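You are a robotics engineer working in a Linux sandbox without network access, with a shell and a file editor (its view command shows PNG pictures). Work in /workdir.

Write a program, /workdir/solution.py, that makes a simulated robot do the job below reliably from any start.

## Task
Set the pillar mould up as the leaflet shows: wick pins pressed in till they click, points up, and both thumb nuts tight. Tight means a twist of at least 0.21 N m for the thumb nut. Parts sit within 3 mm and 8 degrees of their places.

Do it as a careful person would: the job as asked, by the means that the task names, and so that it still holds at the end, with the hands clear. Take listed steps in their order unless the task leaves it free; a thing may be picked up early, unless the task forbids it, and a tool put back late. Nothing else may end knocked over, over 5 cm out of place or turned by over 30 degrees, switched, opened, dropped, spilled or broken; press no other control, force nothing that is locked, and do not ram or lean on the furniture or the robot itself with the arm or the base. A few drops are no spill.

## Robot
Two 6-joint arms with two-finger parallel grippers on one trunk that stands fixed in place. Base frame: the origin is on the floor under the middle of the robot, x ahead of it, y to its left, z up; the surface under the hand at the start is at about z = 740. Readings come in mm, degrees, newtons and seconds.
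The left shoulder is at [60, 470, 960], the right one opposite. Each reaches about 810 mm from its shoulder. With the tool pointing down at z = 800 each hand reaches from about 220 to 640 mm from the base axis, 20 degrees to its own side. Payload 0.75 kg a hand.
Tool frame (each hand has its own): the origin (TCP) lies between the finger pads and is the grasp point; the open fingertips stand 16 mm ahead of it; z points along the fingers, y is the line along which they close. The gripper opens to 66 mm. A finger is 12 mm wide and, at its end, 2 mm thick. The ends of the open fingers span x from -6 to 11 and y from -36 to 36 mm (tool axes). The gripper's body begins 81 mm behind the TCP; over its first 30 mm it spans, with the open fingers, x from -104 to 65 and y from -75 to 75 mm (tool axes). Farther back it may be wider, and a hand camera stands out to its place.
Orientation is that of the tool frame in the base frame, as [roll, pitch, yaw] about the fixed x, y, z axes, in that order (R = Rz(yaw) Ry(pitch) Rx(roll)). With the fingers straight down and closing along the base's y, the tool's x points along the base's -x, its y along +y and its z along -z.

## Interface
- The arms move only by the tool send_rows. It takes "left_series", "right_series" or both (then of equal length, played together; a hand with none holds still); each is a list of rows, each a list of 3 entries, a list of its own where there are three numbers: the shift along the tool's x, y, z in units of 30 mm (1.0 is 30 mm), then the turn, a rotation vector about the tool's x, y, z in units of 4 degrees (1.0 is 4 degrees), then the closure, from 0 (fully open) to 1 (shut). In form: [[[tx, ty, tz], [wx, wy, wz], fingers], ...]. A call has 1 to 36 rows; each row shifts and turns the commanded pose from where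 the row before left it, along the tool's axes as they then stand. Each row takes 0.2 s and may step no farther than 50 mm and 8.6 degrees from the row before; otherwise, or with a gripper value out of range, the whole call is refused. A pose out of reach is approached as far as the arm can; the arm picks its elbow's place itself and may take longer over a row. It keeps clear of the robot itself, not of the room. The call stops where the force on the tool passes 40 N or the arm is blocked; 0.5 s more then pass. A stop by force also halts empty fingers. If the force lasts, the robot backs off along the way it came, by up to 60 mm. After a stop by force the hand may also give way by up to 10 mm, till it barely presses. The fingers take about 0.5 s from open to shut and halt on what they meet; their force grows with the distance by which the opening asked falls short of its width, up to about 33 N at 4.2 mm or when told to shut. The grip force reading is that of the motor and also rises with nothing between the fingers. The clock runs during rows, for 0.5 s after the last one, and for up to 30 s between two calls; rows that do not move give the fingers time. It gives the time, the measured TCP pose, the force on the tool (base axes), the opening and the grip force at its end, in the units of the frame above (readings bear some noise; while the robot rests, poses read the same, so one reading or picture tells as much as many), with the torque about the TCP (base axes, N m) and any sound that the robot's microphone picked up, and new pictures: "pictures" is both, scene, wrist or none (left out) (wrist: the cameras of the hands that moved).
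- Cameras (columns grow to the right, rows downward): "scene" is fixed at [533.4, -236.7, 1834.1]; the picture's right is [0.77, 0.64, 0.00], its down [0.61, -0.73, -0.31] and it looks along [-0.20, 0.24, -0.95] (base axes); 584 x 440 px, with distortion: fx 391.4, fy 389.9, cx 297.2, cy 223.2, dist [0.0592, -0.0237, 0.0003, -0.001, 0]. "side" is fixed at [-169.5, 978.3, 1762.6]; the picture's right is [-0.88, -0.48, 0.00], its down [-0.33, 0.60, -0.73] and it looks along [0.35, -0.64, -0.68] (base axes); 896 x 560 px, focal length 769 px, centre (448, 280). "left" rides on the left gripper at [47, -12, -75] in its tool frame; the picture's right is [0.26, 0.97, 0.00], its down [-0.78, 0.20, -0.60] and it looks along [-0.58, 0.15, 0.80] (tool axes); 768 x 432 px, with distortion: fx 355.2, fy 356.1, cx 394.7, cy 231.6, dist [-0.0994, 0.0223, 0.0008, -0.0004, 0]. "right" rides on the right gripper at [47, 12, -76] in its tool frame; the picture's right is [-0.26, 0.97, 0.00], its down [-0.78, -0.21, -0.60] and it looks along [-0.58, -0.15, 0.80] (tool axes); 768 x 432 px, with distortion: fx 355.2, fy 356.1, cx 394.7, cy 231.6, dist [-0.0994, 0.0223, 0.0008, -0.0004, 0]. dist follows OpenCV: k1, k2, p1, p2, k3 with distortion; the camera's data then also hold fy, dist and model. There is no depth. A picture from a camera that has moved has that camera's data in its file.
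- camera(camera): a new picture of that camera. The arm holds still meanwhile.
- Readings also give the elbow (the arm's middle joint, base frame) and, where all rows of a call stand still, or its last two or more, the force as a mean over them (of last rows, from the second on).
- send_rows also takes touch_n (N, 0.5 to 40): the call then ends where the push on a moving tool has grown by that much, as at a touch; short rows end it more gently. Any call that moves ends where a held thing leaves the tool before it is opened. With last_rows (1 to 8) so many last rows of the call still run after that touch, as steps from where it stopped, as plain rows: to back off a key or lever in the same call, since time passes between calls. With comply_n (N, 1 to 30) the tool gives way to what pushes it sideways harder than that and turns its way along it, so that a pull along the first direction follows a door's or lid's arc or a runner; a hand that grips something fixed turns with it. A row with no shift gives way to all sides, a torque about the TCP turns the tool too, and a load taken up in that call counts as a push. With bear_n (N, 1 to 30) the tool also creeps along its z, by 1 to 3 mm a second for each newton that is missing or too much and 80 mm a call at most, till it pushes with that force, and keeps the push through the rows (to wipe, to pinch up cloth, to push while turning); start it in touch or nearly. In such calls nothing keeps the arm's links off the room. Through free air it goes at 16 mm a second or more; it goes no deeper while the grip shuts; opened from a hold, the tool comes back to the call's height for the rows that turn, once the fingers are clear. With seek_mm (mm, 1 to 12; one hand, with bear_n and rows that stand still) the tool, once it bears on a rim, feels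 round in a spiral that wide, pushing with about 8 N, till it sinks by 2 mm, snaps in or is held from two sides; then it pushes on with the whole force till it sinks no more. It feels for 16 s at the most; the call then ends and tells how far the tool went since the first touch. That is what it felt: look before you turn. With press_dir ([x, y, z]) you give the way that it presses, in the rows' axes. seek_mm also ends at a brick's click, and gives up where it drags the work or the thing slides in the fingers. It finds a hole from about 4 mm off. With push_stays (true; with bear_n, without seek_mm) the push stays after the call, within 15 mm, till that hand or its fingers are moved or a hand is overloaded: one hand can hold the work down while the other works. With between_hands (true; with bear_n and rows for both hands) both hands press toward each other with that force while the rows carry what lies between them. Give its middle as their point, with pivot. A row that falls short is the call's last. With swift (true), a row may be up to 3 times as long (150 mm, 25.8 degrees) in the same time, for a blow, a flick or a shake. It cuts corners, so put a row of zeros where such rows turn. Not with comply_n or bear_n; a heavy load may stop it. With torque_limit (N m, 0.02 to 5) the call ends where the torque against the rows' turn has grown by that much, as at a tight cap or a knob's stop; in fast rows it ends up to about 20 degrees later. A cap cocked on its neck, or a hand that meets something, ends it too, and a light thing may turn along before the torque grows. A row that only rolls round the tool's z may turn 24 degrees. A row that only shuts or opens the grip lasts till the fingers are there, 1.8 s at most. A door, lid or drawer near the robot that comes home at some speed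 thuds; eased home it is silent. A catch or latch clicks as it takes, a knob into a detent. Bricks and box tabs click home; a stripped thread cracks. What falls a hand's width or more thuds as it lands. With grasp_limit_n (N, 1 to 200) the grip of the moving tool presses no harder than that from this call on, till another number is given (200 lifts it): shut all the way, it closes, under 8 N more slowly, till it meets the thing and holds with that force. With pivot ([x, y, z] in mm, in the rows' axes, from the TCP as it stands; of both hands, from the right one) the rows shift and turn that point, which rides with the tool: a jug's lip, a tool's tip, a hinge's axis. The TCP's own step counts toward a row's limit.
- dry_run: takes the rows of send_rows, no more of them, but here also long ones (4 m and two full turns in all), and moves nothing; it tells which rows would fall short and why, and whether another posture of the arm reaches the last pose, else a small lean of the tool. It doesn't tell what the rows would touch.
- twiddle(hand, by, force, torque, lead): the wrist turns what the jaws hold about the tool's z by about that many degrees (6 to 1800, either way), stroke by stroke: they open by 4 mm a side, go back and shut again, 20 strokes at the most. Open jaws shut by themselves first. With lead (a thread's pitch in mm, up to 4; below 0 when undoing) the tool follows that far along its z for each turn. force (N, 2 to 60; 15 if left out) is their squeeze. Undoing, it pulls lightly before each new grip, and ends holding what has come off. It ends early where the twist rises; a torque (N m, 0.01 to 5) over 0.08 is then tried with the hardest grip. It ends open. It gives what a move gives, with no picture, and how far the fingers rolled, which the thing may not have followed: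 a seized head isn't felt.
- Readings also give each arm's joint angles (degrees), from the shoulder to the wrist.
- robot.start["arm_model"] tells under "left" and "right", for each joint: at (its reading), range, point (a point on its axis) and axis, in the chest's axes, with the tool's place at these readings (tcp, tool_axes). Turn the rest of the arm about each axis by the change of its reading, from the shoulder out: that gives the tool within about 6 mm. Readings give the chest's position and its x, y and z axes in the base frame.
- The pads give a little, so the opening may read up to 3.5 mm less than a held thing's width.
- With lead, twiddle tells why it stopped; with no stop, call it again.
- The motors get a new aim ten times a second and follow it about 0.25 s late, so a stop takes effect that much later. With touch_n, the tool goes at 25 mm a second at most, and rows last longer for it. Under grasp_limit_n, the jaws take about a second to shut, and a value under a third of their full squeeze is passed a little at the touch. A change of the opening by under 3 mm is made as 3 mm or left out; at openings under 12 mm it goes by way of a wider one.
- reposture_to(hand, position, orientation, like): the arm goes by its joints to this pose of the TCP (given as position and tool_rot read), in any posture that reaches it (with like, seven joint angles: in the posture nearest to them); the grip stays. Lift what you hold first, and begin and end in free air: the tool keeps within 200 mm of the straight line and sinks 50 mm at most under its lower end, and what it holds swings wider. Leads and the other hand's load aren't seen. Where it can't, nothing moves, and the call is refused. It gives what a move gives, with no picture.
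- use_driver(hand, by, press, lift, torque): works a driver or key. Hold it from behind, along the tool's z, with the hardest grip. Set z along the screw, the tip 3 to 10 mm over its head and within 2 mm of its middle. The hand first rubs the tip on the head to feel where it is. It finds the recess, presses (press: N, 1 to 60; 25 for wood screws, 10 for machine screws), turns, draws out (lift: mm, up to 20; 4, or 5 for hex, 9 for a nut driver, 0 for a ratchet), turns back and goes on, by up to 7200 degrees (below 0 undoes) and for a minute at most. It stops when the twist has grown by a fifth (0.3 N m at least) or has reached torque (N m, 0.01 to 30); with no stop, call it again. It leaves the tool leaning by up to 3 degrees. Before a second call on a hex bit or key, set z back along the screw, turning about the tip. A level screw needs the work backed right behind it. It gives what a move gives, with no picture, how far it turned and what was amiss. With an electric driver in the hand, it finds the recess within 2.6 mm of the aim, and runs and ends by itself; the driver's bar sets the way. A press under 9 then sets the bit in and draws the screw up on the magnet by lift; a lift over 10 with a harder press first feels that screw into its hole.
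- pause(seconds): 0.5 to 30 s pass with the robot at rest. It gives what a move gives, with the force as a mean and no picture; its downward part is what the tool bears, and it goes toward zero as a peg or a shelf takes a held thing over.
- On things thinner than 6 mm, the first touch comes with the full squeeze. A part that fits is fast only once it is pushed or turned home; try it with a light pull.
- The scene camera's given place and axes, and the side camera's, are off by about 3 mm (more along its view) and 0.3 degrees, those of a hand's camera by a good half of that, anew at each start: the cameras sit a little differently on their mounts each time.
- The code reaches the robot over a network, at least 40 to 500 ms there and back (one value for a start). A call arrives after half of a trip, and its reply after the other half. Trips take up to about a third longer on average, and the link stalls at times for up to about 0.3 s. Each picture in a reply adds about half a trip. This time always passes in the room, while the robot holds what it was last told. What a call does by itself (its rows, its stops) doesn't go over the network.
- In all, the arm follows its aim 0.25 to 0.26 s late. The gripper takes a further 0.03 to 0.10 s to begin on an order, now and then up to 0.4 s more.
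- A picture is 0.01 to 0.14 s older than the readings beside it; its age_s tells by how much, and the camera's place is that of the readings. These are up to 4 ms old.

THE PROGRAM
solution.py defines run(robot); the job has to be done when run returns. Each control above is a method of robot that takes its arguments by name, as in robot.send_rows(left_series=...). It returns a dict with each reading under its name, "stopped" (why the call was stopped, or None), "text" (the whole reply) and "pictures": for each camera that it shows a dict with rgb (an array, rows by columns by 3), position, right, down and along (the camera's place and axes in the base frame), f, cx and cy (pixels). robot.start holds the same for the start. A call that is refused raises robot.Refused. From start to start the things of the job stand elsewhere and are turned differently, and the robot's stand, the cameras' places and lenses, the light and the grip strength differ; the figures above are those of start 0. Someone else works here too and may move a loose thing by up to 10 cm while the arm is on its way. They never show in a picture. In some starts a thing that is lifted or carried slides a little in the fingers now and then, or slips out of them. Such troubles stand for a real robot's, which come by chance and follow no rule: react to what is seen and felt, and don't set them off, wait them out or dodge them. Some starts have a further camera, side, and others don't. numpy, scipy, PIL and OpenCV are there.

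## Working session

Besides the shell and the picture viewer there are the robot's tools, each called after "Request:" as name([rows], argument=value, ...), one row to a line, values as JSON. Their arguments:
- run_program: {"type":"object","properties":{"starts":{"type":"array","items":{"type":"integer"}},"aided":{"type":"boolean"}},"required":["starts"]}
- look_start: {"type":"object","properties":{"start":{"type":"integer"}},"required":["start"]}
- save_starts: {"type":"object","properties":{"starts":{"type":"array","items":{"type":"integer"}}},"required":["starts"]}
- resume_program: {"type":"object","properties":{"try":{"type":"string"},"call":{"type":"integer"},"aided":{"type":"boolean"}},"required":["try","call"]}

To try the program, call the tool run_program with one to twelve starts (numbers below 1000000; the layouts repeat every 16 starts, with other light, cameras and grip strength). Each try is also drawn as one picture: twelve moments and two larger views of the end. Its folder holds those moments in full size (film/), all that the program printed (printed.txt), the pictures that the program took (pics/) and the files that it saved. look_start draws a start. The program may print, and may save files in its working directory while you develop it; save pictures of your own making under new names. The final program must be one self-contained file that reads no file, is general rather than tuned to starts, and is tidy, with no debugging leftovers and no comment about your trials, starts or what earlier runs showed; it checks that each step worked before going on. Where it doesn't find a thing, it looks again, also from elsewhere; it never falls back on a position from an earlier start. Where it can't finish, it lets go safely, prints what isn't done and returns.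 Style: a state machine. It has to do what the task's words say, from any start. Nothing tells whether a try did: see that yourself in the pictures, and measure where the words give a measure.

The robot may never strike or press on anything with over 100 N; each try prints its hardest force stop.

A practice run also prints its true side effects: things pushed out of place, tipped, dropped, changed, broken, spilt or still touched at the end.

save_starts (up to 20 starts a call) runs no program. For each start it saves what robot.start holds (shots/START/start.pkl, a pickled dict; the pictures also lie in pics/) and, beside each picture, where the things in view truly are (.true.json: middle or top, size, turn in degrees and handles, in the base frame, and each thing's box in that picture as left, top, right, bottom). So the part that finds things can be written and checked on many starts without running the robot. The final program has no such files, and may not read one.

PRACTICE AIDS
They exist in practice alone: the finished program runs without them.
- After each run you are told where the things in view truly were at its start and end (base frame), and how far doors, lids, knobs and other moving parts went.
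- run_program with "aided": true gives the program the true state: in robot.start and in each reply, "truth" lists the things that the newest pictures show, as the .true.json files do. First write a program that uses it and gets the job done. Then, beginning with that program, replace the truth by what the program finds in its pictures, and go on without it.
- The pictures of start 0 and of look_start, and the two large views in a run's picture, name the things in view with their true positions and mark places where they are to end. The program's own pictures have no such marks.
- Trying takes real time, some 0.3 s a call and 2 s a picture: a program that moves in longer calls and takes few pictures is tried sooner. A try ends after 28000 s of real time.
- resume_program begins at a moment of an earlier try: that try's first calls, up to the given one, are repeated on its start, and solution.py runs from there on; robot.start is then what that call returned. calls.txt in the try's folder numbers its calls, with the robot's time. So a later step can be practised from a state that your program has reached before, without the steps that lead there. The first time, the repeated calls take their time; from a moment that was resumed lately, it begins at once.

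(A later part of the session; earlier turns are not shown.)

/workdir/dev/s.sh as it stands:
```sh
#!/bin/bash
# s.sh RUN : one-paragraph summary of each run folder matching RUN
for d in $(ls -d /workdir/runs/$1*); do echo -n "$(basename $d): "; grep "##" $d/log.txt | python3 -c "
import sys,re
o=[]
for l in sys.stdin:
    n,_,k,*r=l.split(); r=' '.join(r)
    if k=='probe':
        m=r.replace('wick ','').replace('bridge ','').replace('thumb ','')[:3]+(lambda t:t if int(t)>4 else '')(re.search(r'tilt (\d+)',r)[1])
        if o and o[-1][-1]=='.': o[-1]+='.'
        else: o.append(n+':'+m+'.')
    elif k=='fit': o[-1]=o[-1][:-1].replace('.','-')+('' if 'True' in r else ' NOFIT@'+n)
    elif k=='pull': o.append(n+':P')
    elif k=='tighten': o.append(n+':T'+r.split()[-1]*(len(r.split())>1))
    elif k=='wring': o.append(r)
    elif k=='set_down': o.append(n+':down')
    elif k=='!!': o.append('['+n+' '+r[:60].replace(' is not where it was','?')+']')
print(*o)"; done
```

Request:
run_program(starts=[48,49,50,51,52,53,55,59,60,61,62,63])

```text
start 48: the program ran to its end; ended at 1162 s after 699 calls; force stops 0; side effects: none; picture: runs/031_start48/film.png
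truly, at the start (base frame, mm): mould base middle [379.0, 114.0, 809.0], turned 172.0 degrees; square mould tube middle [425.0, 449.0, 782.0], turned -119.0 degrees; round mould tube middle [298.0, 496.0, 782.0], turned -5.0 degrees; hexagonal mould tube middle [295.0, 298.0, 782.0], turned -42.0 degrees; bridge bar middle [421.0, -274.0, 771.0], turned -112.0 degrees; washer middle [372.0, -167.0, 764.0], turned -112.0 degrees; washer middle [352.0, -218.0, 764.0], turned -112.0 degrees; wick pin middle [509.0, 378.0, 803.0], turned -93.0 degrees; wick pin middle [506.0, 328.0, 803.0], turned -93.0 degrees; wick pin middle [504.0, 279.0, 803.0], turned -93.0 degrees; thumb nut middle [332.0, -268.0, 770.0], turned -112.0 degrees; thumb nut middle [312.0, -318.0, 770.0], turned -112.0 degrees; pin block middle [508.0, 329.0, 757.0], turned -93.0 degrees; parts board middle [379.0, -258.0, 753.0], turned -112.0 degrees; leaflet middle [657.0, 67.0, 873.0], turned -91.0 degrees
truly, at the end (base frame, mm): mould base middle [276.0, -29.0, 809.0], turned 83.0 degrees; square mould tube middle [268.0, -100.0, 800.0], turned 173.0 degrees; round mould tube middle [276.0, -29.0, 800.0], turned -127.0 degrees; hexagonal mould tube middle [285.0, 43.0, 800.0], turned -157.0 degrees; bridge bar middle [276.0, -29.0, 848.0], turned -97.0 degrees; washer middle [261.0, -150.0, 855.0], turned -101.0 degrees; washer middle [291.0, 93.0, 855.0], turned -97.0 degrees; wick pin middle [284.0, 43.0, 813.0], turned -19.0 degrees; wick pin middle [276.0, -29.0, 814.0], turned -147.0 degrees; wick pin middle [267.0, -100.0, 813.0], turned -130.0 degrees; thumb nut middle [261.0, -150.0, 865.0], turned -134.0 degrees; thumb nut middle [290.0, 92.0, 865.0], turned -104.0 degrees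; parts board middle [379.0, -258.0, 753.0], turned -112.0 degrees; pin block middle [505.0, 329.0, 757.0], turned -93.0 degrees
The mould is set up.

start 49: the program ran to its end; ended at 1206 s after 616 calls; force stops 0; side effects: none; picture: runs/031_start49/film.png
truly, at the start (base frame, mm): mould base middle [536.0, 4.0, 809.0], turned 60.0 degrees; square mould tube middle [433.0, 254.0, 782.0], turned -42.0 degrees; round mould tube middle [527.0, 290.0, 782.0], turned 134.0 degrees; hexagonal mould tube middle [370.0, -103.0, 782.0], turned 150.0 degrees; bridge bar middle [579.0, -401.0, 771.0], turned -115.0 degrees; washer middle [536.0, -292.0, 764.0], turned -115.0 degrees; washer middle [514.0, -341.0, 764.0], turned -115.0 degrees; wick pin middle [640.0, 343.0, 803.0], turned -100.0 degrees; wick pin middle [631.0, 294.0, 803.0], turned -100.0 degrees; wick pin middle [622.0, 245.0, 803.0], turned -100.0 degrees; thumb nut middle [491.0, -390.0, 770.0], turned -115.0 degrees; thumb nut middle [468.0, -439.0, 770.0], turned -115.0 degrees; pin block middle [633.0, 295.0, 757.0], turned -100.0 degrees
truly, at the end (base frame, mm): mould base middle [403.0, -186.0, 809.0], turned 91.0 degrees; square mould tube middle [404.0, -258.0, 800.0], turned -89.0 degrees; round mould tube middle [403.0, -186.0, 800.0], turned 84.0 degrees; hexagonal mould tube middle [403.0, -114.0, 800.0], turned 151.0 degrees; bridge bar middle [403.0, -186.0, 848.0], turned -89.0 degrees; washer middle [405.0, -307.0, 855.0], turned -104.0 degrees; washer middle [402.0, -63.0, 855.0], turned -106.0 degrees; wick pin middle [404.0, -258.0, 813.0], turned -177.0 degrees; wick pin middle [402.0, -114.0, 814.0], turned -47.0 degrees; wick pin middle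 [403.0, -186.0, 813.0], turned -176.0 degrees; thumb nut middle [405.0, -308.0, 873.0], turned -119.0 degrees; thumb nut middle [468.0, -439.0, 770.0], turned -115.0 degrees; parts board middle [538.0, -382.0, 753.0], turned -115.0 degrees
pick: the round tube is not where it was
fit: the thumb nut slipped out
Not done: thumb nut, tightening, tightening

start 50: the program ran to its end; ended at 1286 s after 727 calls; force stops 0; side effects: none; picture: runs/031_start50/film.png
truly, at the start (base frame, mm): mould base middle [396.0, 19.0, 809.0], turned -79.0 degrees; square mould tube middle [350.0, 318.0, 782.0], turned 143.0 degrees; round mould tube middle [474.0, 443.0, 782.0], turned 93.0 degrees; hexagonal mould tube middle [514.0, 101.0, 782.0], turned 15.0 degrees; bridge bar middle [493.0, -321.0, 771.0], turned -96.0 degrees; washer middle [417.0, -231.0, 764.0], turned -96.0 degrees; washer middle [411.0, -285.0, 764.0], turned -96.0 degrees; wick pin middle [490.0, 342.0, 803.0], turned -77.0 degrees; wick pin middle [502.0, 294.0, 803.0], turned -77.0 degrees; wick pin middle [513.0, 245.0, 803.0], turned -77.0 degrees; thumb nut middle [405.0, -339.0, 770.0], turned -96.0 degrees; thumb nut middle [399.0, -392.0, 770.0], turned -96.0 degrees; parts board middle [448.0, -316.0, 753.0], turned -96.0 degrees; pin block middle [503.0, 295.0, 757.0], turned -77.0 degrees; leaflet middle [817.0, 0.0, 873.0], turned -78.0 degrees
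truly, at the end (base frame, mm): mould base middle [358.0, -29.0, 809.0], turned -97.0 degrees; square mould tube middle [368.0, 43.0, 800.0], turned 173.0 degrees; round mould tube middle [358.0, -28.0, 800.0], turned 37.0 degrees; hexagonal mould tube middle [349.0, -99.0, 800.0], turned 83.0 degrees; bridge bar middle [359.0, -29.0, 848.0], turned -97.0 degrees; washer middle [342.0, -149.0, 855.0], turned -98.0 degrees; washer middle [375.0, 92.0, 855.0], turned -71.0 degrees; wick pin middle [349.0, -100.0, 813.0], turned -154.0 degrees; wick pin middle [358.0, -29.0, 813.0], turned -100.0 degrees; wick pin middle [368.0, 43.0, 814.0], turned -113.0 degrees; thumb nut middle [343.0, -150.0, 865.0], turned -148.0 degrees; thumb nut middle [374.0, 92.0, 865.0], turned -104.0 degrees; parts board middle [450.0, -316.0, 753.0], turned -96.0 degrees; pin block middle [502.0, 294.0, 757.0], turned -78.0 degrees
pick: the round tube is not where it was
The mould is set up.

start 51: the program ran to its end; ended at 1529 s after 781 calls; force stops 0; side effects: none; picture: runs/031_start51/film.png
truly, at the start (base frame, mm): mould base middle [503.0, 67.0, 809.0], turned 24.0 degrees; square mould tube middle [401.0, 316.0, 782.0], turned -86.0 degrees; round mould tube middle [394.0, 245.0, 782.0], turned 160.0 degrees; hexagonal mould tube middle [621.0, 403.0, 782.0], turned 159.0 degrees; bridge bar middle [469.0, -293.0, 771.0], turned -109.0 degrees; washer middle [414.0, -189.0, 764.0], turned -109.0 degrees; washer middle [397.0, -241.0, 764.0], turned -109.0 degrees; wick pin middle [508.0, 403.0, 803.0], turned -78.0 degrees; wick pin middle [519.0, 355.0, 803.0], turned -78.0 degrees; wick pin middle [529.0, 306.0, 803.0], turned -78.0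 degrees; thumb nut middle [380.0, -292.0, 770.0], turned -109.0 degrees; thumb nut middle [362.0, -343.0, 770.0], turned -109.0 degrees; pin block middle [520.0, 356.0, 757.0], turned -78.0 degrees; parts board middle [426.0, -279.0, 753.0], turned -109.0 degrees
truly, at the end (base frame, mm): mould base middle [419.0, 34.0, 809.0], turned 71.0 degrees; square mould tube middle [396.0, -34.0, 800.0], turned -109.0 degrees; round mould tube middle [419.0, 34.0, 800.0], turned 127.0 degrees; hexagonal mould tube middle [442.0, 101.0, 800.0], turned 71.0 degrees; bridge bar middle [419.0, 33.0, 848.0], turned -109.0 degrees; washer middle [379.0, -82.0, 855.0], turned -64.0 degrees; washer middle [458.0, 148.0, 855.0], turned -1.0 degrees; wick pin middle [442.0, 102.0, 813.0], turned 12.0 degrees; wick pin middle [419.0, 34.0, 813.0], turned -104.0 degrees; wick pin middle [395.0, -35.0, 813.0], turned -139.0 degrees; thumb nut middle [379.0, -82.0, 865.0], turned -130.0 degrees; thumb nut middle [458.0, 149.0, 865.0], turned -39.0 degrees; parts board middle [426.0, -279.0, 753.0], turned -109.0 degrees; pin block middle [516.0, 355.0, 757.0], turned -77.0 degrees
tighten: the fingers missed the thumb nut
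The mould is set up.

start 52: the program ran to its end; ended at 1478 s after 782 calls; force stops 0; side effects: none; picture: runs/031_start52/film.png
truly, at the start (base frame, mm): mould base middle [534.0, 126.0, 809.0], turned 141.0 degrees; square mould tube middle [798.0, 329.0, 782.0], turned 111.0 degrees; round mould tube middle [465.0, 388.0, 782.0], turned -55.0 degrees; hexagonal mould tube middle [567.0, 301.0, 782.0], turned -104.0 degrees; bridge bar middle [544.0, -231.0, 771.0], turned -110.0 degrees; washer middle [493.0, -126.0, 764.0], turned -110.0 degrees; washer middle [474.0, -177.0, 764.0], turned -110.0 degrees; wick pin middle [615.0, 511.0, 803.0], turned -99.0 degrees; wick pin middle [606.0, 461.0, 803.0], turned -99.0 degrees; wick pin middle [598.0, 412.0, 803.0], turned -99.0 degrees; thumb nut middle [455.0, -227.0, 770.0], turned -110.0 degrees; thumb nut middle [436.0, -278.0, 770.0], turned -110.0 degrees; parts board middle [502.0, -216.0, 753.0], turned -110.0 degrees; pin block middle [608.0, 462.0, 757.0], turned -99.0 degrees
truly, at the end (base frame, mm): mould base middle [386.0, 7.0, 809.0], turned 87.0 degrees; square mould tube middle [383.0, -65.0, 800.0], turned -3.0 degrees; round mould tube middle [386.0, 7.0, 800.0], turned -111.0 degrees; hexagonal mould tube middle [390.0, 79.0, 800.0], turned -153.0 degrees; bridge bar middle [386.0, 6.0, 848.0], turned -93.0 degrees; washer middle [392.0, 129.0, 855.0], turned -94.0 degrees; wick pin middle [389.0, 79.0, 813.0], turned -17.0 degrees; wick pin middle [386.0, 7.0, 813.0], turned 145.0 degrees; wick pin middle [383.0, -65.0, 813.0], turned -122.0 degrees; thumb nut middle [380.0, -115.0, 865.0], turned -131.0 degrees; thumb nut middle [392.0, 129.0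, 865.0], turned -173.0 degrees
The mould is set up.

start 53: the program ran to its end; ended at 1452 s after 733 calls; force stops 0; side effects: none; picture: runs/031_start53/film.png
truly, at the start (base frame, mm): mould base middle [504.0, -36.0, 809.0], turned -178.0 degrees; square mould tube middle [687.0, 214.0, 782.0], turned 17.0 degrees; round mould tube middle [382.0, 150.0, 782.0], turned -36.0 degrees; hexagonal mould tube middle [457.0, 430.0, 782.0], turned 111.0 degrees; bridge bar middle [528.0, -245.0, 771.0], turned -71.0 degrees; washer middle [421.0, -197.0, 764.0], turned -71.0 degrees; washer middle [439.0, -248.0, 764.0], turned -71.0 degrees; wick pin middle [536.0, 317.0, 803.0], turned -85.0 degrees; wick pin middle [540.0, 268.0, 803.0], turned -85.0 degrees; wick pin middle [545.0, 218.0, 803.0], turned -85.0 degrees; thumb nut middle [457.0, -299.0, 770.0], turned -71.0 degrees; thumb nut middle [475.0, -349.0, 770.0], turned -71.0 degrees; pin block middle [542.0, 269.0, 757.0], turned -85.0 degrees; parts board middle [486.0, -260.0, 753.0], turned -71.0 degrees
truly, at the end (base frame, mm): mould base middle [389.0, 1.0, 809.0], turned 87.0 degrees; square mould tube middle [386.0, -71.0, 800.0], turned -93.0 degrees; round mould tube middle [389.0, 1.0, 800.0], turned -60.0 degrees; hexagonal mould tube middle [393.0, 73.0, 800.0], turned 27.0 degrees; bridge bar middle [390.0, 1.0, 848.0], turned -93.0 degrees; washer middle [396.0, 122.0, 855.0], turned -63.0 degrees; washer middle [383.0, -121.0, 855.0], turned -3.0 degrees; wick pin middle [393.0, 73.0, 813.0], turned 15.0 degrees; wick pin middle [389.0, 1.0, 813.0], turned -93.0 degrees; wick pin middle [386.0, -71.0, 813.0], turned -121.0 degrees; thumb nut middle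 [383.0, -121.0, 865.0], turned -142.0 degrees; thumb nut middle [395.0, 123.0, 865.0], turned 7.0 degrees
The mould is set up.

start 55: the program ran to its end; ended at 1618 s after 757 calls; force stops 0; side effects: none; picture: runs/031_start55/film.png
truly, at the start (base frame, mm): mould base middle [363.0, -176.0, 809.0], turned -12.0 degrees; square mould tube middle [275.0, -4.0, 782.0], turned 62.0 degrees; round mould tube middle [248.0, 365.0, 782.0], turned -74.0 degrees; hexagonal mould tube middle [467.0, -5.0, 782.0], turned -89.0 degrees; bridge bar middle [396.0, -424.0, 771.0], turned -75.0 degrees; washer middle [293.0, -367.0, 764.0], turned -75.0 degrees; washer middle [307.0, -420.0, 764.0], turned -75.0 degrees; wick pin middle [392.0, 224.0, 803.0], turned -109.0 degrees; wick pin middle [375.0, 177.0, 803.0], turned -109.0 degrees; wick pin middle [359.0, 130.0, 803.0], turned -109.0 degrees; thumb nut middle [320.0, -472.0, 770.0], turned -75.0 degrees; thumb nut middle [334.0, -524.0, 770.0], turned -75.0 degrees; parts board middle [352.0, -436.0, 753.0], turned -75.0 degrees; pin block middle [377.0, 177.0, 757.0], turned -109.0 degrees; leaflet middle [702.0, -116.0, 873.0], turned -105.0 degrees
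truly, at the end (base frame, mm): mould base middle [351.0, -120.0, 809.0], turned -71.0 degrees; square mould tube middle [328.0, -51.0, 800.0], turned 19.0 degrees; round mould tube middle [351.0, -119.0, 800.0], turned -123.0 degrees; hexagonal mould tube middle [374.0, -187.0, 800.0], turned 169.0 degrees; bridge bar middle [351.0, -120.0, 848.0], turned 109.0 degrees; washer middle [313.0, -4.0, 855.0], turned -41.0 degrees; washer middle [389.0, -236.0, 855.0], turned -12.0 degrees; wick pin middle [374.0, -188.0, 813.0], turned -102.0 degrees; wick pin middle [351.0, -120.0, 813.0], turned -104.0 degrees; wick pin middle [328.0, -51.0, 813.0], turned -99.0 degrees; thumb nut middle [312.0, -4.0, 865.0], turned 10.0 degrees; thumb nut middle [390.0, -235.0, 865.0], turned -46.0 degrees; parts board middle [352.0, -436.0, 753.0], turned -75.0 degrees
The mould is set up.

start 59: the program ran to its end; ended at 1231 s after 702 calls; force stops 0; side effects: none; picture: runs/031_start59/film.png
truly, at the start (base frame, mm): mould base middle [401.0, -17.0, 809.0], turned -127.0 degrees; square mould tube middle [355.0, 177.0, 782.0], turned -87.0 degrees; round mould tube middle [392.0, 380.0, 782.0], turned 70.0 degrees; hexagonal mould tube middle [523.0, 413.0, 782.0], turned -117.0 degrees; bridge bar middle [450.0, -363.0, 771.0], turned -78.0 degrees; washer middle [350.0, -301.0, 764.0], turned -78.0 degrees; washer middle [361.0, -354.0, 764.0], turned -78.0 degrees; wick pin middle [610.0, 284.0, 803.0], turned -102.0 degrees; wick pin middle [600.0, 235.0, 803.0], turned -102.0 degrees; wick pin middle [589.0, 186.0, 803.0], turned -102.0 degrees; thumb nut middle [372.0, -407.0, 770.0], turned -78.0 degrees; thumb nut middle [383.0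, -460.0, 770.0], turned -78.0 degrees; parts board middle [406.0, -372.0, 753.0], turned -78.0 degrees; leaflet middle [660.0, -171.0, 873.0], turned -85.0 degrees; pin block middle [601.0, 235.0, 757.0], turned -102.0 degrees
truly, at the end (base frame, mm): mould base middle [378.0, -76.0, 809.0], turned -70.0 degrees; square mould tube middle [354.0, -8.0, 800.0], turned -160.0 degrees; round mould tube middle [378.0, -76.0, 800.0], turned 46.0 degrees; hexagonal mould tube middle [403.0, -143.0, 800.0], turned -130.0 degrees; bridge bar middle [378.0, -76.0, 848.0], turned -70.0 degrees; washer middle [420.0, -190.0, 855.0], turned -40.0 degrees; washer middle [337.0, 39.0, 855.0], turned -70.0 degrees; wick pin middle [378.0, -76.0, 813.0], turned -160.0 degrees; wick pin middle [353.0, -8.0, 813.0], turned 79.0 degrees; wick pin middle [402.0, -144.0, 813.0], turned -99.0 degrees; thumb nut middle [419.0, -191.0, 865.0], turned -136.0 degrees; thumb nut middle [336.0, 39.0, 865.0], turned -17.0 degrees; parts board middle [406.0, -372.0, 753.0], turned -78.0 degrees
The mould is set up.

start 60: the program ran to its end; ended at 1416 s after 807 calls; force stops 0; side effects: none; picture: runs/031_start60/film.png
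truly, at the start (base frame, mm): mould base middle [538.0, -116.0, 809.0], turned 166.0 degrees; square mould tube middle [582.0, 411.0, 782.0], turned 101.0 degrees; round mould tube middle [428.0, 70.0, 782.0], turned 8.0 degrees; hexagonal mould tube middle [375.0, 229.0, 782.0], turned 5.0 degrees; bridge bar middle [591.0, -403.0, 771.0], turned -82.0 degrees; washer middle [496.0, -334.0, 764.0], turned -82.0 degrees; washer middle [503.0, -387.0, 764.0], turned -82.0 degrees; wick pin middle [479.0, 295.0, 803.0], turned -53.0 degrees; wick pin middle [509.0, 255.0, 803.0], turned -53.0 degrees; wick pin middle [539.0, 215.0, 803.0], turned -53.0 degrees; thumb nut middle [511.0, -441.0, 770.0], turned -82.0 degrees; thumb nut middle [518.0, -494.0, 770.0], turned -82.0 degrees; parts board middle [547.0, -409.0, 753.0], turned -82.0 degrees; pin block middle [510.0, 257.0, 757.0], turned -53.0 degrees
truly, at the end (base frame, mm): mould base middle [396.0, -197.0, 809.0], turned 89.0 degrees; square mould tube middle [395.0, -269.0, 800.0], turned -1.0 degrees; round mould tube middle [396.0, -197.0, 800.0], turned 1.0 degrees; hexagonal mould tube middle [397.0, -125.0, 800.0], turned -31.0 degrees; bridge bar middle [395.0, -197.0, 848.0], turned 89.0 degrees; washer middle [394.0, -318.0, 855.0], turned -46.0 degrees; washer middle [399.0, -75.0, 855.0], turned -91.0 degrees; wick pin middle [397.0, -125.0, 813.0], turned 49.0 degrees; wick pin middle [396.0, -197.0, 814.0], turned -101.0 degrees; wick pin middle [395.0, -269.0, 813.0], turned -121.0 degrees; thumb nut middle [394.0, -319.0, 865.0], turned -37.0 degrees; thumb nut middle [398.0, -75.0, 865.0], turned -52.0 degrees; parts board middle [547.0, -409.0, 753.0], turned -82.0 degrees
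The mould is set up.

start 61: the program ran to its end; ended at 1442 s after 751 calls; force stops 0; side effects: none; picture: runs/031_start61/film.png
truly, at the start (base frame, mm): mould base middle [512.0, 83.0, 809.0], turned 104.0 degrees; square mould tube middle [665.0, 533.0, 782.0], turned -32.0 degrees; round mould tube middle [412.0, 504.0, 782.0], turned 151.0 degrees; hexagonal mould tube middle [371.0, 250.0, 782.0], turned 71.0 degrees; bridge bar middle [563.0, -268.0, 771.0], turned -78.0 degrees; washer middle [463.0, -206.0, 764.0], turned -78.0 degrees; washer middle [474.0, -259.0, 764.0], turned -78.0 degrees; wick pin middle [483.0, 396.0, 803.0], turned -100.0 degrees; wick pin middle [475.0, 346.0, 803.0], turned -100.0 degrees; wick pin middle [466.0, 297.0, 803.0], turned -100.0 degrees; thumb nut middle [486.0, -312.0, 770.0], turned -78.0 degrees; thumb nut middle [497.0, -365.0, 770.0], turned -78.0 degrees; pin block middle [477.0, 347.0, 757.0], turned -100.0 degrees; parts board middle [519.0, -277.0, 753.0], turned -78.0 degrees; leaflet middle [754.0, 107.0, 873.0], turned -101.0 degrees
truly, at the end (base frame, mm): mould base middle [360.0, -159.0, 809.0], turned 91.0 degrees; square mould tube middle [361.0, -231.0, 800.0], turned -89.0 degrees; round mould tube middle [360.0, -159.0, 800.0], turned 77.0 degrees; hexagonal mould tube middle [359.0, -87.0, 800.0], turned 31.0 degrees; bridge bar middle [360.0, -159.0, 848.0], turned -89.0 degrees; washer middle [362.0, -281.0, 855.0], turned -148.0 degrees; washer middle [357.0, -37.0, 855.0], turned -118.0 degrees; wick pin middle [358.0, -87.0, 814.0], turned 14.0 degrees; wick pin middle [360.0, -159.0, 813.0], turned -97.0 degrees; wick pin middle [361.0, -231.0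, 813.0], turned -112.0 degrees; thumb nut middle [362.0, -281.0, 865.0], turned -155.0 degrees; thumb nut middle [357.0, -37.0, 865.0], turned -85.0 degrees; pin block middle [475.0, 346.0, 757.0], turned -99.0 degrees
The mould is set up.

start 62: the program ran to its end; ended at 607 s after 359 calls; force stops 0; side effects: none; picture: runs/031_start62/film.png
truly, at the start (base frame, mm): mould base middle [314.0, -169.0, 809.0], turned 97.0 degrees; square mould tube middle [434.0, 11.0, 782.0], turned -178.0 degrees; round mould tube middle [563.0, 76.0, 782.0], turned -54.0 degrees; hexagonal mould tube middle [288.0, 329.0, 782.0], turned -97.0 degrees; bridge bar middle [552.0, -330.0, 771.0], turned -99.0 degrees; washer middle [481.0, -236.0, 764.0], turned -99.0 degrees; washer middle [473.0, -290.0, 764.0], turned -99.0 degrees; wick pin middle [537.0, 304.0, 803.0], turned -86.0 degrees; wick pin middle [540.0, 254.0, 803.0], turned -86.0 degrees; wick pin middle [543.0, 204.0, 803.0], turned -86.0 degrees; thumb nut middle [464.0, -343.0, 770.0], turned -99.0 degrees; thumb nut middle [456.0, -396.0, 770.0], turned -99.0 degrees; pin block middle [541.0, 255.0, 757.0], turned -86.0 degrees; parts board middle [508.0, -323.0, 753.0], turned -99.0 degrees
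truly, at the end (base frame, mm): mould base middle [320.0, 92.0, 809.0], turned 90.0 degrees; square mould tube middle [321.0, 21.0, 800.0], turned -179.0 degrees; round mould tube middle [563.0, 76.0, 782.0], turned -54.0 degrees; hexagonal mould tube middle [319.0, 164.0, 800.0], turned -150.0 degrees; bridge bar middle [552.0, -330.0, 771.0], turned -99.0 degrees; washer middle [481.0, -236.0, 764.0], turned -99.0 degrees; washer middle [473.0, -290.0, 764.0], turned -99.0 degrees; wick pin middle [320.0, 165.0, 814.0], turned 28.0 degrees; wick pin middle [320.0, 93.0, 813.0], turned -90.0 degrees; wick pin middle [321.0, 21.0, 813.0], turned -109.0 degrees; thumb nut middle [464.0, -343.0, 770.0], turned -99.0 degrees; thumb nut middle [456.0, -396.0, 770.0], turned -99.0 degrees; parts board middle [508.0, -323.0, 753.0], turned -99.0 degrees
pick: the round tube is not where it was
pick: the round tube is not where it was
pick: the round tube is not where it was
pick: the round tube is not where it was
pick: the round tube is not where it was
pick: the round tube is not where it was
pick: the round tube is not where it was
pick: the round tube is not where it was
pick: the round tube is not where it was
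pick: the round tube is not where it was
Not done: round tube, bridge bar, washer, washer, thumb nut, thumb nut, tightening, tightening

start 63: the program ran to its end; ended at 1354 s after 641 calls; force stops 0; side effects: none; picture: runs/031_start63/film.png
truly, at the start (base frame, mm): mould base middle [353.0, 91.0, 809.0], turned -74.0 degrees; square mould tube middle [554.0, 524.0, 782.0], turned 88.0 degrees; round mould tube middle [686.0, 318.0, 782.0], turned -11.0 degrees; hexagonal mould tube middle [560.0, 175.0, 782.0], turned 160.0 degrees; bridge bar middle [542.0, -216.0, 771.0], turned -103.0 degrees; washer middle [478.0, -118.0, 764.0], turned -103.0 degrees; washer middle [465.0, -171.0, 764.0], turned -103.0 degrees; wick pin middle [470.0, 428.0, 803.0], turned -107.0 degrees; wick pin middle [455.0, 380.0, 803.0], turned -107.0 degrees; wick pin middle [440.0, 332.0, 803.0], turned -107.0 degrees; thumb nut middle [453.0, -223.0, 770.0], turned -103.0 degrees; thumb nut middle [440.0, -276.0, 770.0], turned -103.0 degrees; pin block middle [457.0, 380.0, 757.0], turned -107.0 degrees; parts board middle [498.0, -206.0, 753.0], turned -103.0 degrees
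truly, at the end (base frame, mm): mould base middle [323.0, -111.0, 809.0], turned -98.0 degrees; square mould tube middle [333.0, -39.0, 800.0], turned -8.0 degrees; round mould tube middle [323.0, -110.0, 800.0], turned -64.0 degrees; hexagonal mould tube middle [314.0, -182.0, 800.0], turned 22.0 degrees; bridge bar middle [324.0, -111.0, 848.0], turned -98.0 degrees; washer middle [340.0, 11.0, 855.0], turned -98.0 degrees; washer middle [307.0, -231.0, 855.0], turned -124.0 degrees; wick pin middle [314.0, -182.0, 813.0], turned 159.0 degrees; wick pin middle [323.0, -111.0, 813.0], turned 141.0 degrees; wick pin middle [333.0, -39.0, 813.0], turned -131.0 degrees; thumb nut middle [340.0, 10.0, 865.0], turned -163.0 degrees; thumb nut middle [307.0, -232.0, 865.0], turned -104.0 degrees; pin block middle [455.0, 381.0, 757.0], turned -107.0 degrees
The mould is set up.
```

```bash
cd /workdir; bash dev/s.sh 031
```

```text
031_start48: 99:pin 129:pin 159:pin 195:squ 221:rou 247:hex 274:P 297:P 321:P 339:bar 378:was 405:was15-- 464:nut 497:nut15-- 0.38 0.41 613:T 0.41 0.45 697:T [697 The mould is set up.]
031_start49: 88:down 111:P 131:P 159:pin5 194:pin10 231:pin9 265:squ [274 pick: the round tube?] 323:rou 357:down 381:P 407:P 430:hex 452:P 485:bar 519:was 542:was- 596:nut [614 fit: the thumb nut slipped out] [614 Not done: thumb nut, tightening, tightening]
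031_start50: 77:P 99:pin-- 153:pin 183:pin- 226:squ [239 pick: the round tube?] 267:rou 293:hex 321:P 349:bar 380:was- 435:was25-- 486:nut 525:nut25- 0.45 0.45 637:T 0.41 0.42 725:T [725 The mould is set up.]
031_start51: 71:P 91:P 117:pin 145:pin 173:pin 204:squ 229:rou 256:hex 283:P 303:bar14 326:was 358:down 386:was 415:nut 445:down 484:nut 0.21 0.19 [623 tighten: the fingers missed the thumb nut] 0.35 0.31 692:T 0.34 0.42 779:T [779 The mould is set up.]
031_start52: 80:P 103:P 127:pin 156:pin 196:pin 230:rou 265:hex 301:down 319:squ 339:P 361:P 379:P 408:bar 433:was 475:was35- 519:nut 562:nut35---- 0.43 0.42 707:T 0.41 0.45 780:T [780 The mould is set up.]
031_start53: 84:down 103:P 126:P 150:P 168:P 188:pin 223:pin 255:pin 285:rou 312:hex 347:down 367:squ- 409:P 433:bar 460:was 495:was34 534:nut 560:nut35 0.40 0.42 639:T 0.43 0.46 731:T [731 The mould is set up.]
031_start55: 93:down 113:P 133:P 150:P 173:P 199:pin 237:pin 271:pin17 305:squ 333:rou 368:hex13 395:P 421:bar 457:was 485:was- 532:nut- 572:nut 0.44 0.40 665:T 0.41 0.41 755:T [755 The mould is set up.]
031_start59: 89:P 115:pin5 152:pin 189:pin10 216:squ 244:rou 271:hex 302:P 325:P 359:bar 384:was 421:was5-- 478:nut 515:nut5 0.41 0.36 605:T 0.09 0.40 0.41 700:T [700 The mould is set up.]
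031_start60: 94:down 122:down 144:P 170:P 192:P 213:P 246:pin 278:pin 308:pin 337:squ 361:rou 388:hex 419:P 439:P 461:P 490:bar 525:was- 558:was 584:nut-- 633:nut 0.10 0.09 0.42 0.36 739:T 0.41 0.44 805:T [805 The mould is set up.]
031_start61: 74:P 99:down 121:P 141:pin 169:pin 204:pin 235:rou 267:hex 296:squ10 323:P 347:P 369:bar 403:was 429:was 462:nut 491:nut 0.30 0.34 591:T 0.31 0.29 0.42 0.30 749:T [749 The mould is set up.]
031_start62: 79:P 105:P 128:pin 159:pin 193:pin 222:hex 253:squ [262 pick: the round tube?] [272 pick: the round tube?] [282 pick: the round tube?] [292 pick: the round tube?] [302 pick: the round tube?] [312 pick: the round tube?] [322 pick: the round tube?] [334 pick: the round tube?] [344 pick: the round tube?] [354 pick: the round tube?] [357 Not done: round tube, bridge bar, washer, washer, thumb nut,]
031_start63: 72:P 101:pin-- 160:pin 189:pin 220:squ 254:hex 287:down 307:rou 337:P 357:bar 389:was 414:was 451:nut- 487:nut 0.41 0.48 563:T 0.41 0.29 639:T [639 The mould is set up.]
```

```bash
cd /workdir && ls && wc -l src/*.py && ls dev && ls -d */ && ls runs 2>/dev/null | tail -30
```

```text
build.py
dev
pics
runs
shots
solution.py
src
start0
tmp
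  169 src/00_head.py
  100 src/10_models.py
  175 src/20_vision.py
   41 src/25_held.py
  228 src/30_arm.py
  180 src/40_room.py
   90 src/45_survey.py
   30 src/50_calibrate.py
  174 src/55_plan.py
  425 src/60_skills.py
  199 src/80_job.py
 1811 total
ba0.py
cal.py
cam.py
d.py
d4.py
e1.py
err.py
err2.py
explore_lib.py
f.py
fing.py
fing2.py
fing3.py
g.sh
geo2.py
geo_base.py
geo_base2.py
geo_parts.py
ja.py
kin.py
leaf.py
lib.py
m.sh
mm.py
mock.py
mont.py
ortho.py
pin1.py
pin2.py
plan_test.py
s.sh
smoke.py
sub.py
surv.py
t.py
top.py
truth.py
x_aided.py
x_couple.py
x_drag.py
x_layouts.py
x_log.py
x_park.py
x_parts.py
x_pins.py
x_servo.py
x_setup.py
x_truth.py
x_views.py
z.py
dev/
pics/
runs/
shots/
src/
start0/
tmp/
025_start10
025_start5
025_start8
026_start10
027_start10
028_start10
029_start17
029_start22
029_start28
029_start29
030_start32
030_start35
030_start36
030_start39
030_start43
030_start44
030_start46
030_start47
031_start48
031_start49
031_start50
031_start51
031_start52
031_start53
031_start55
031_start59
031_start60
031_start61
031_start62
031_start63
```

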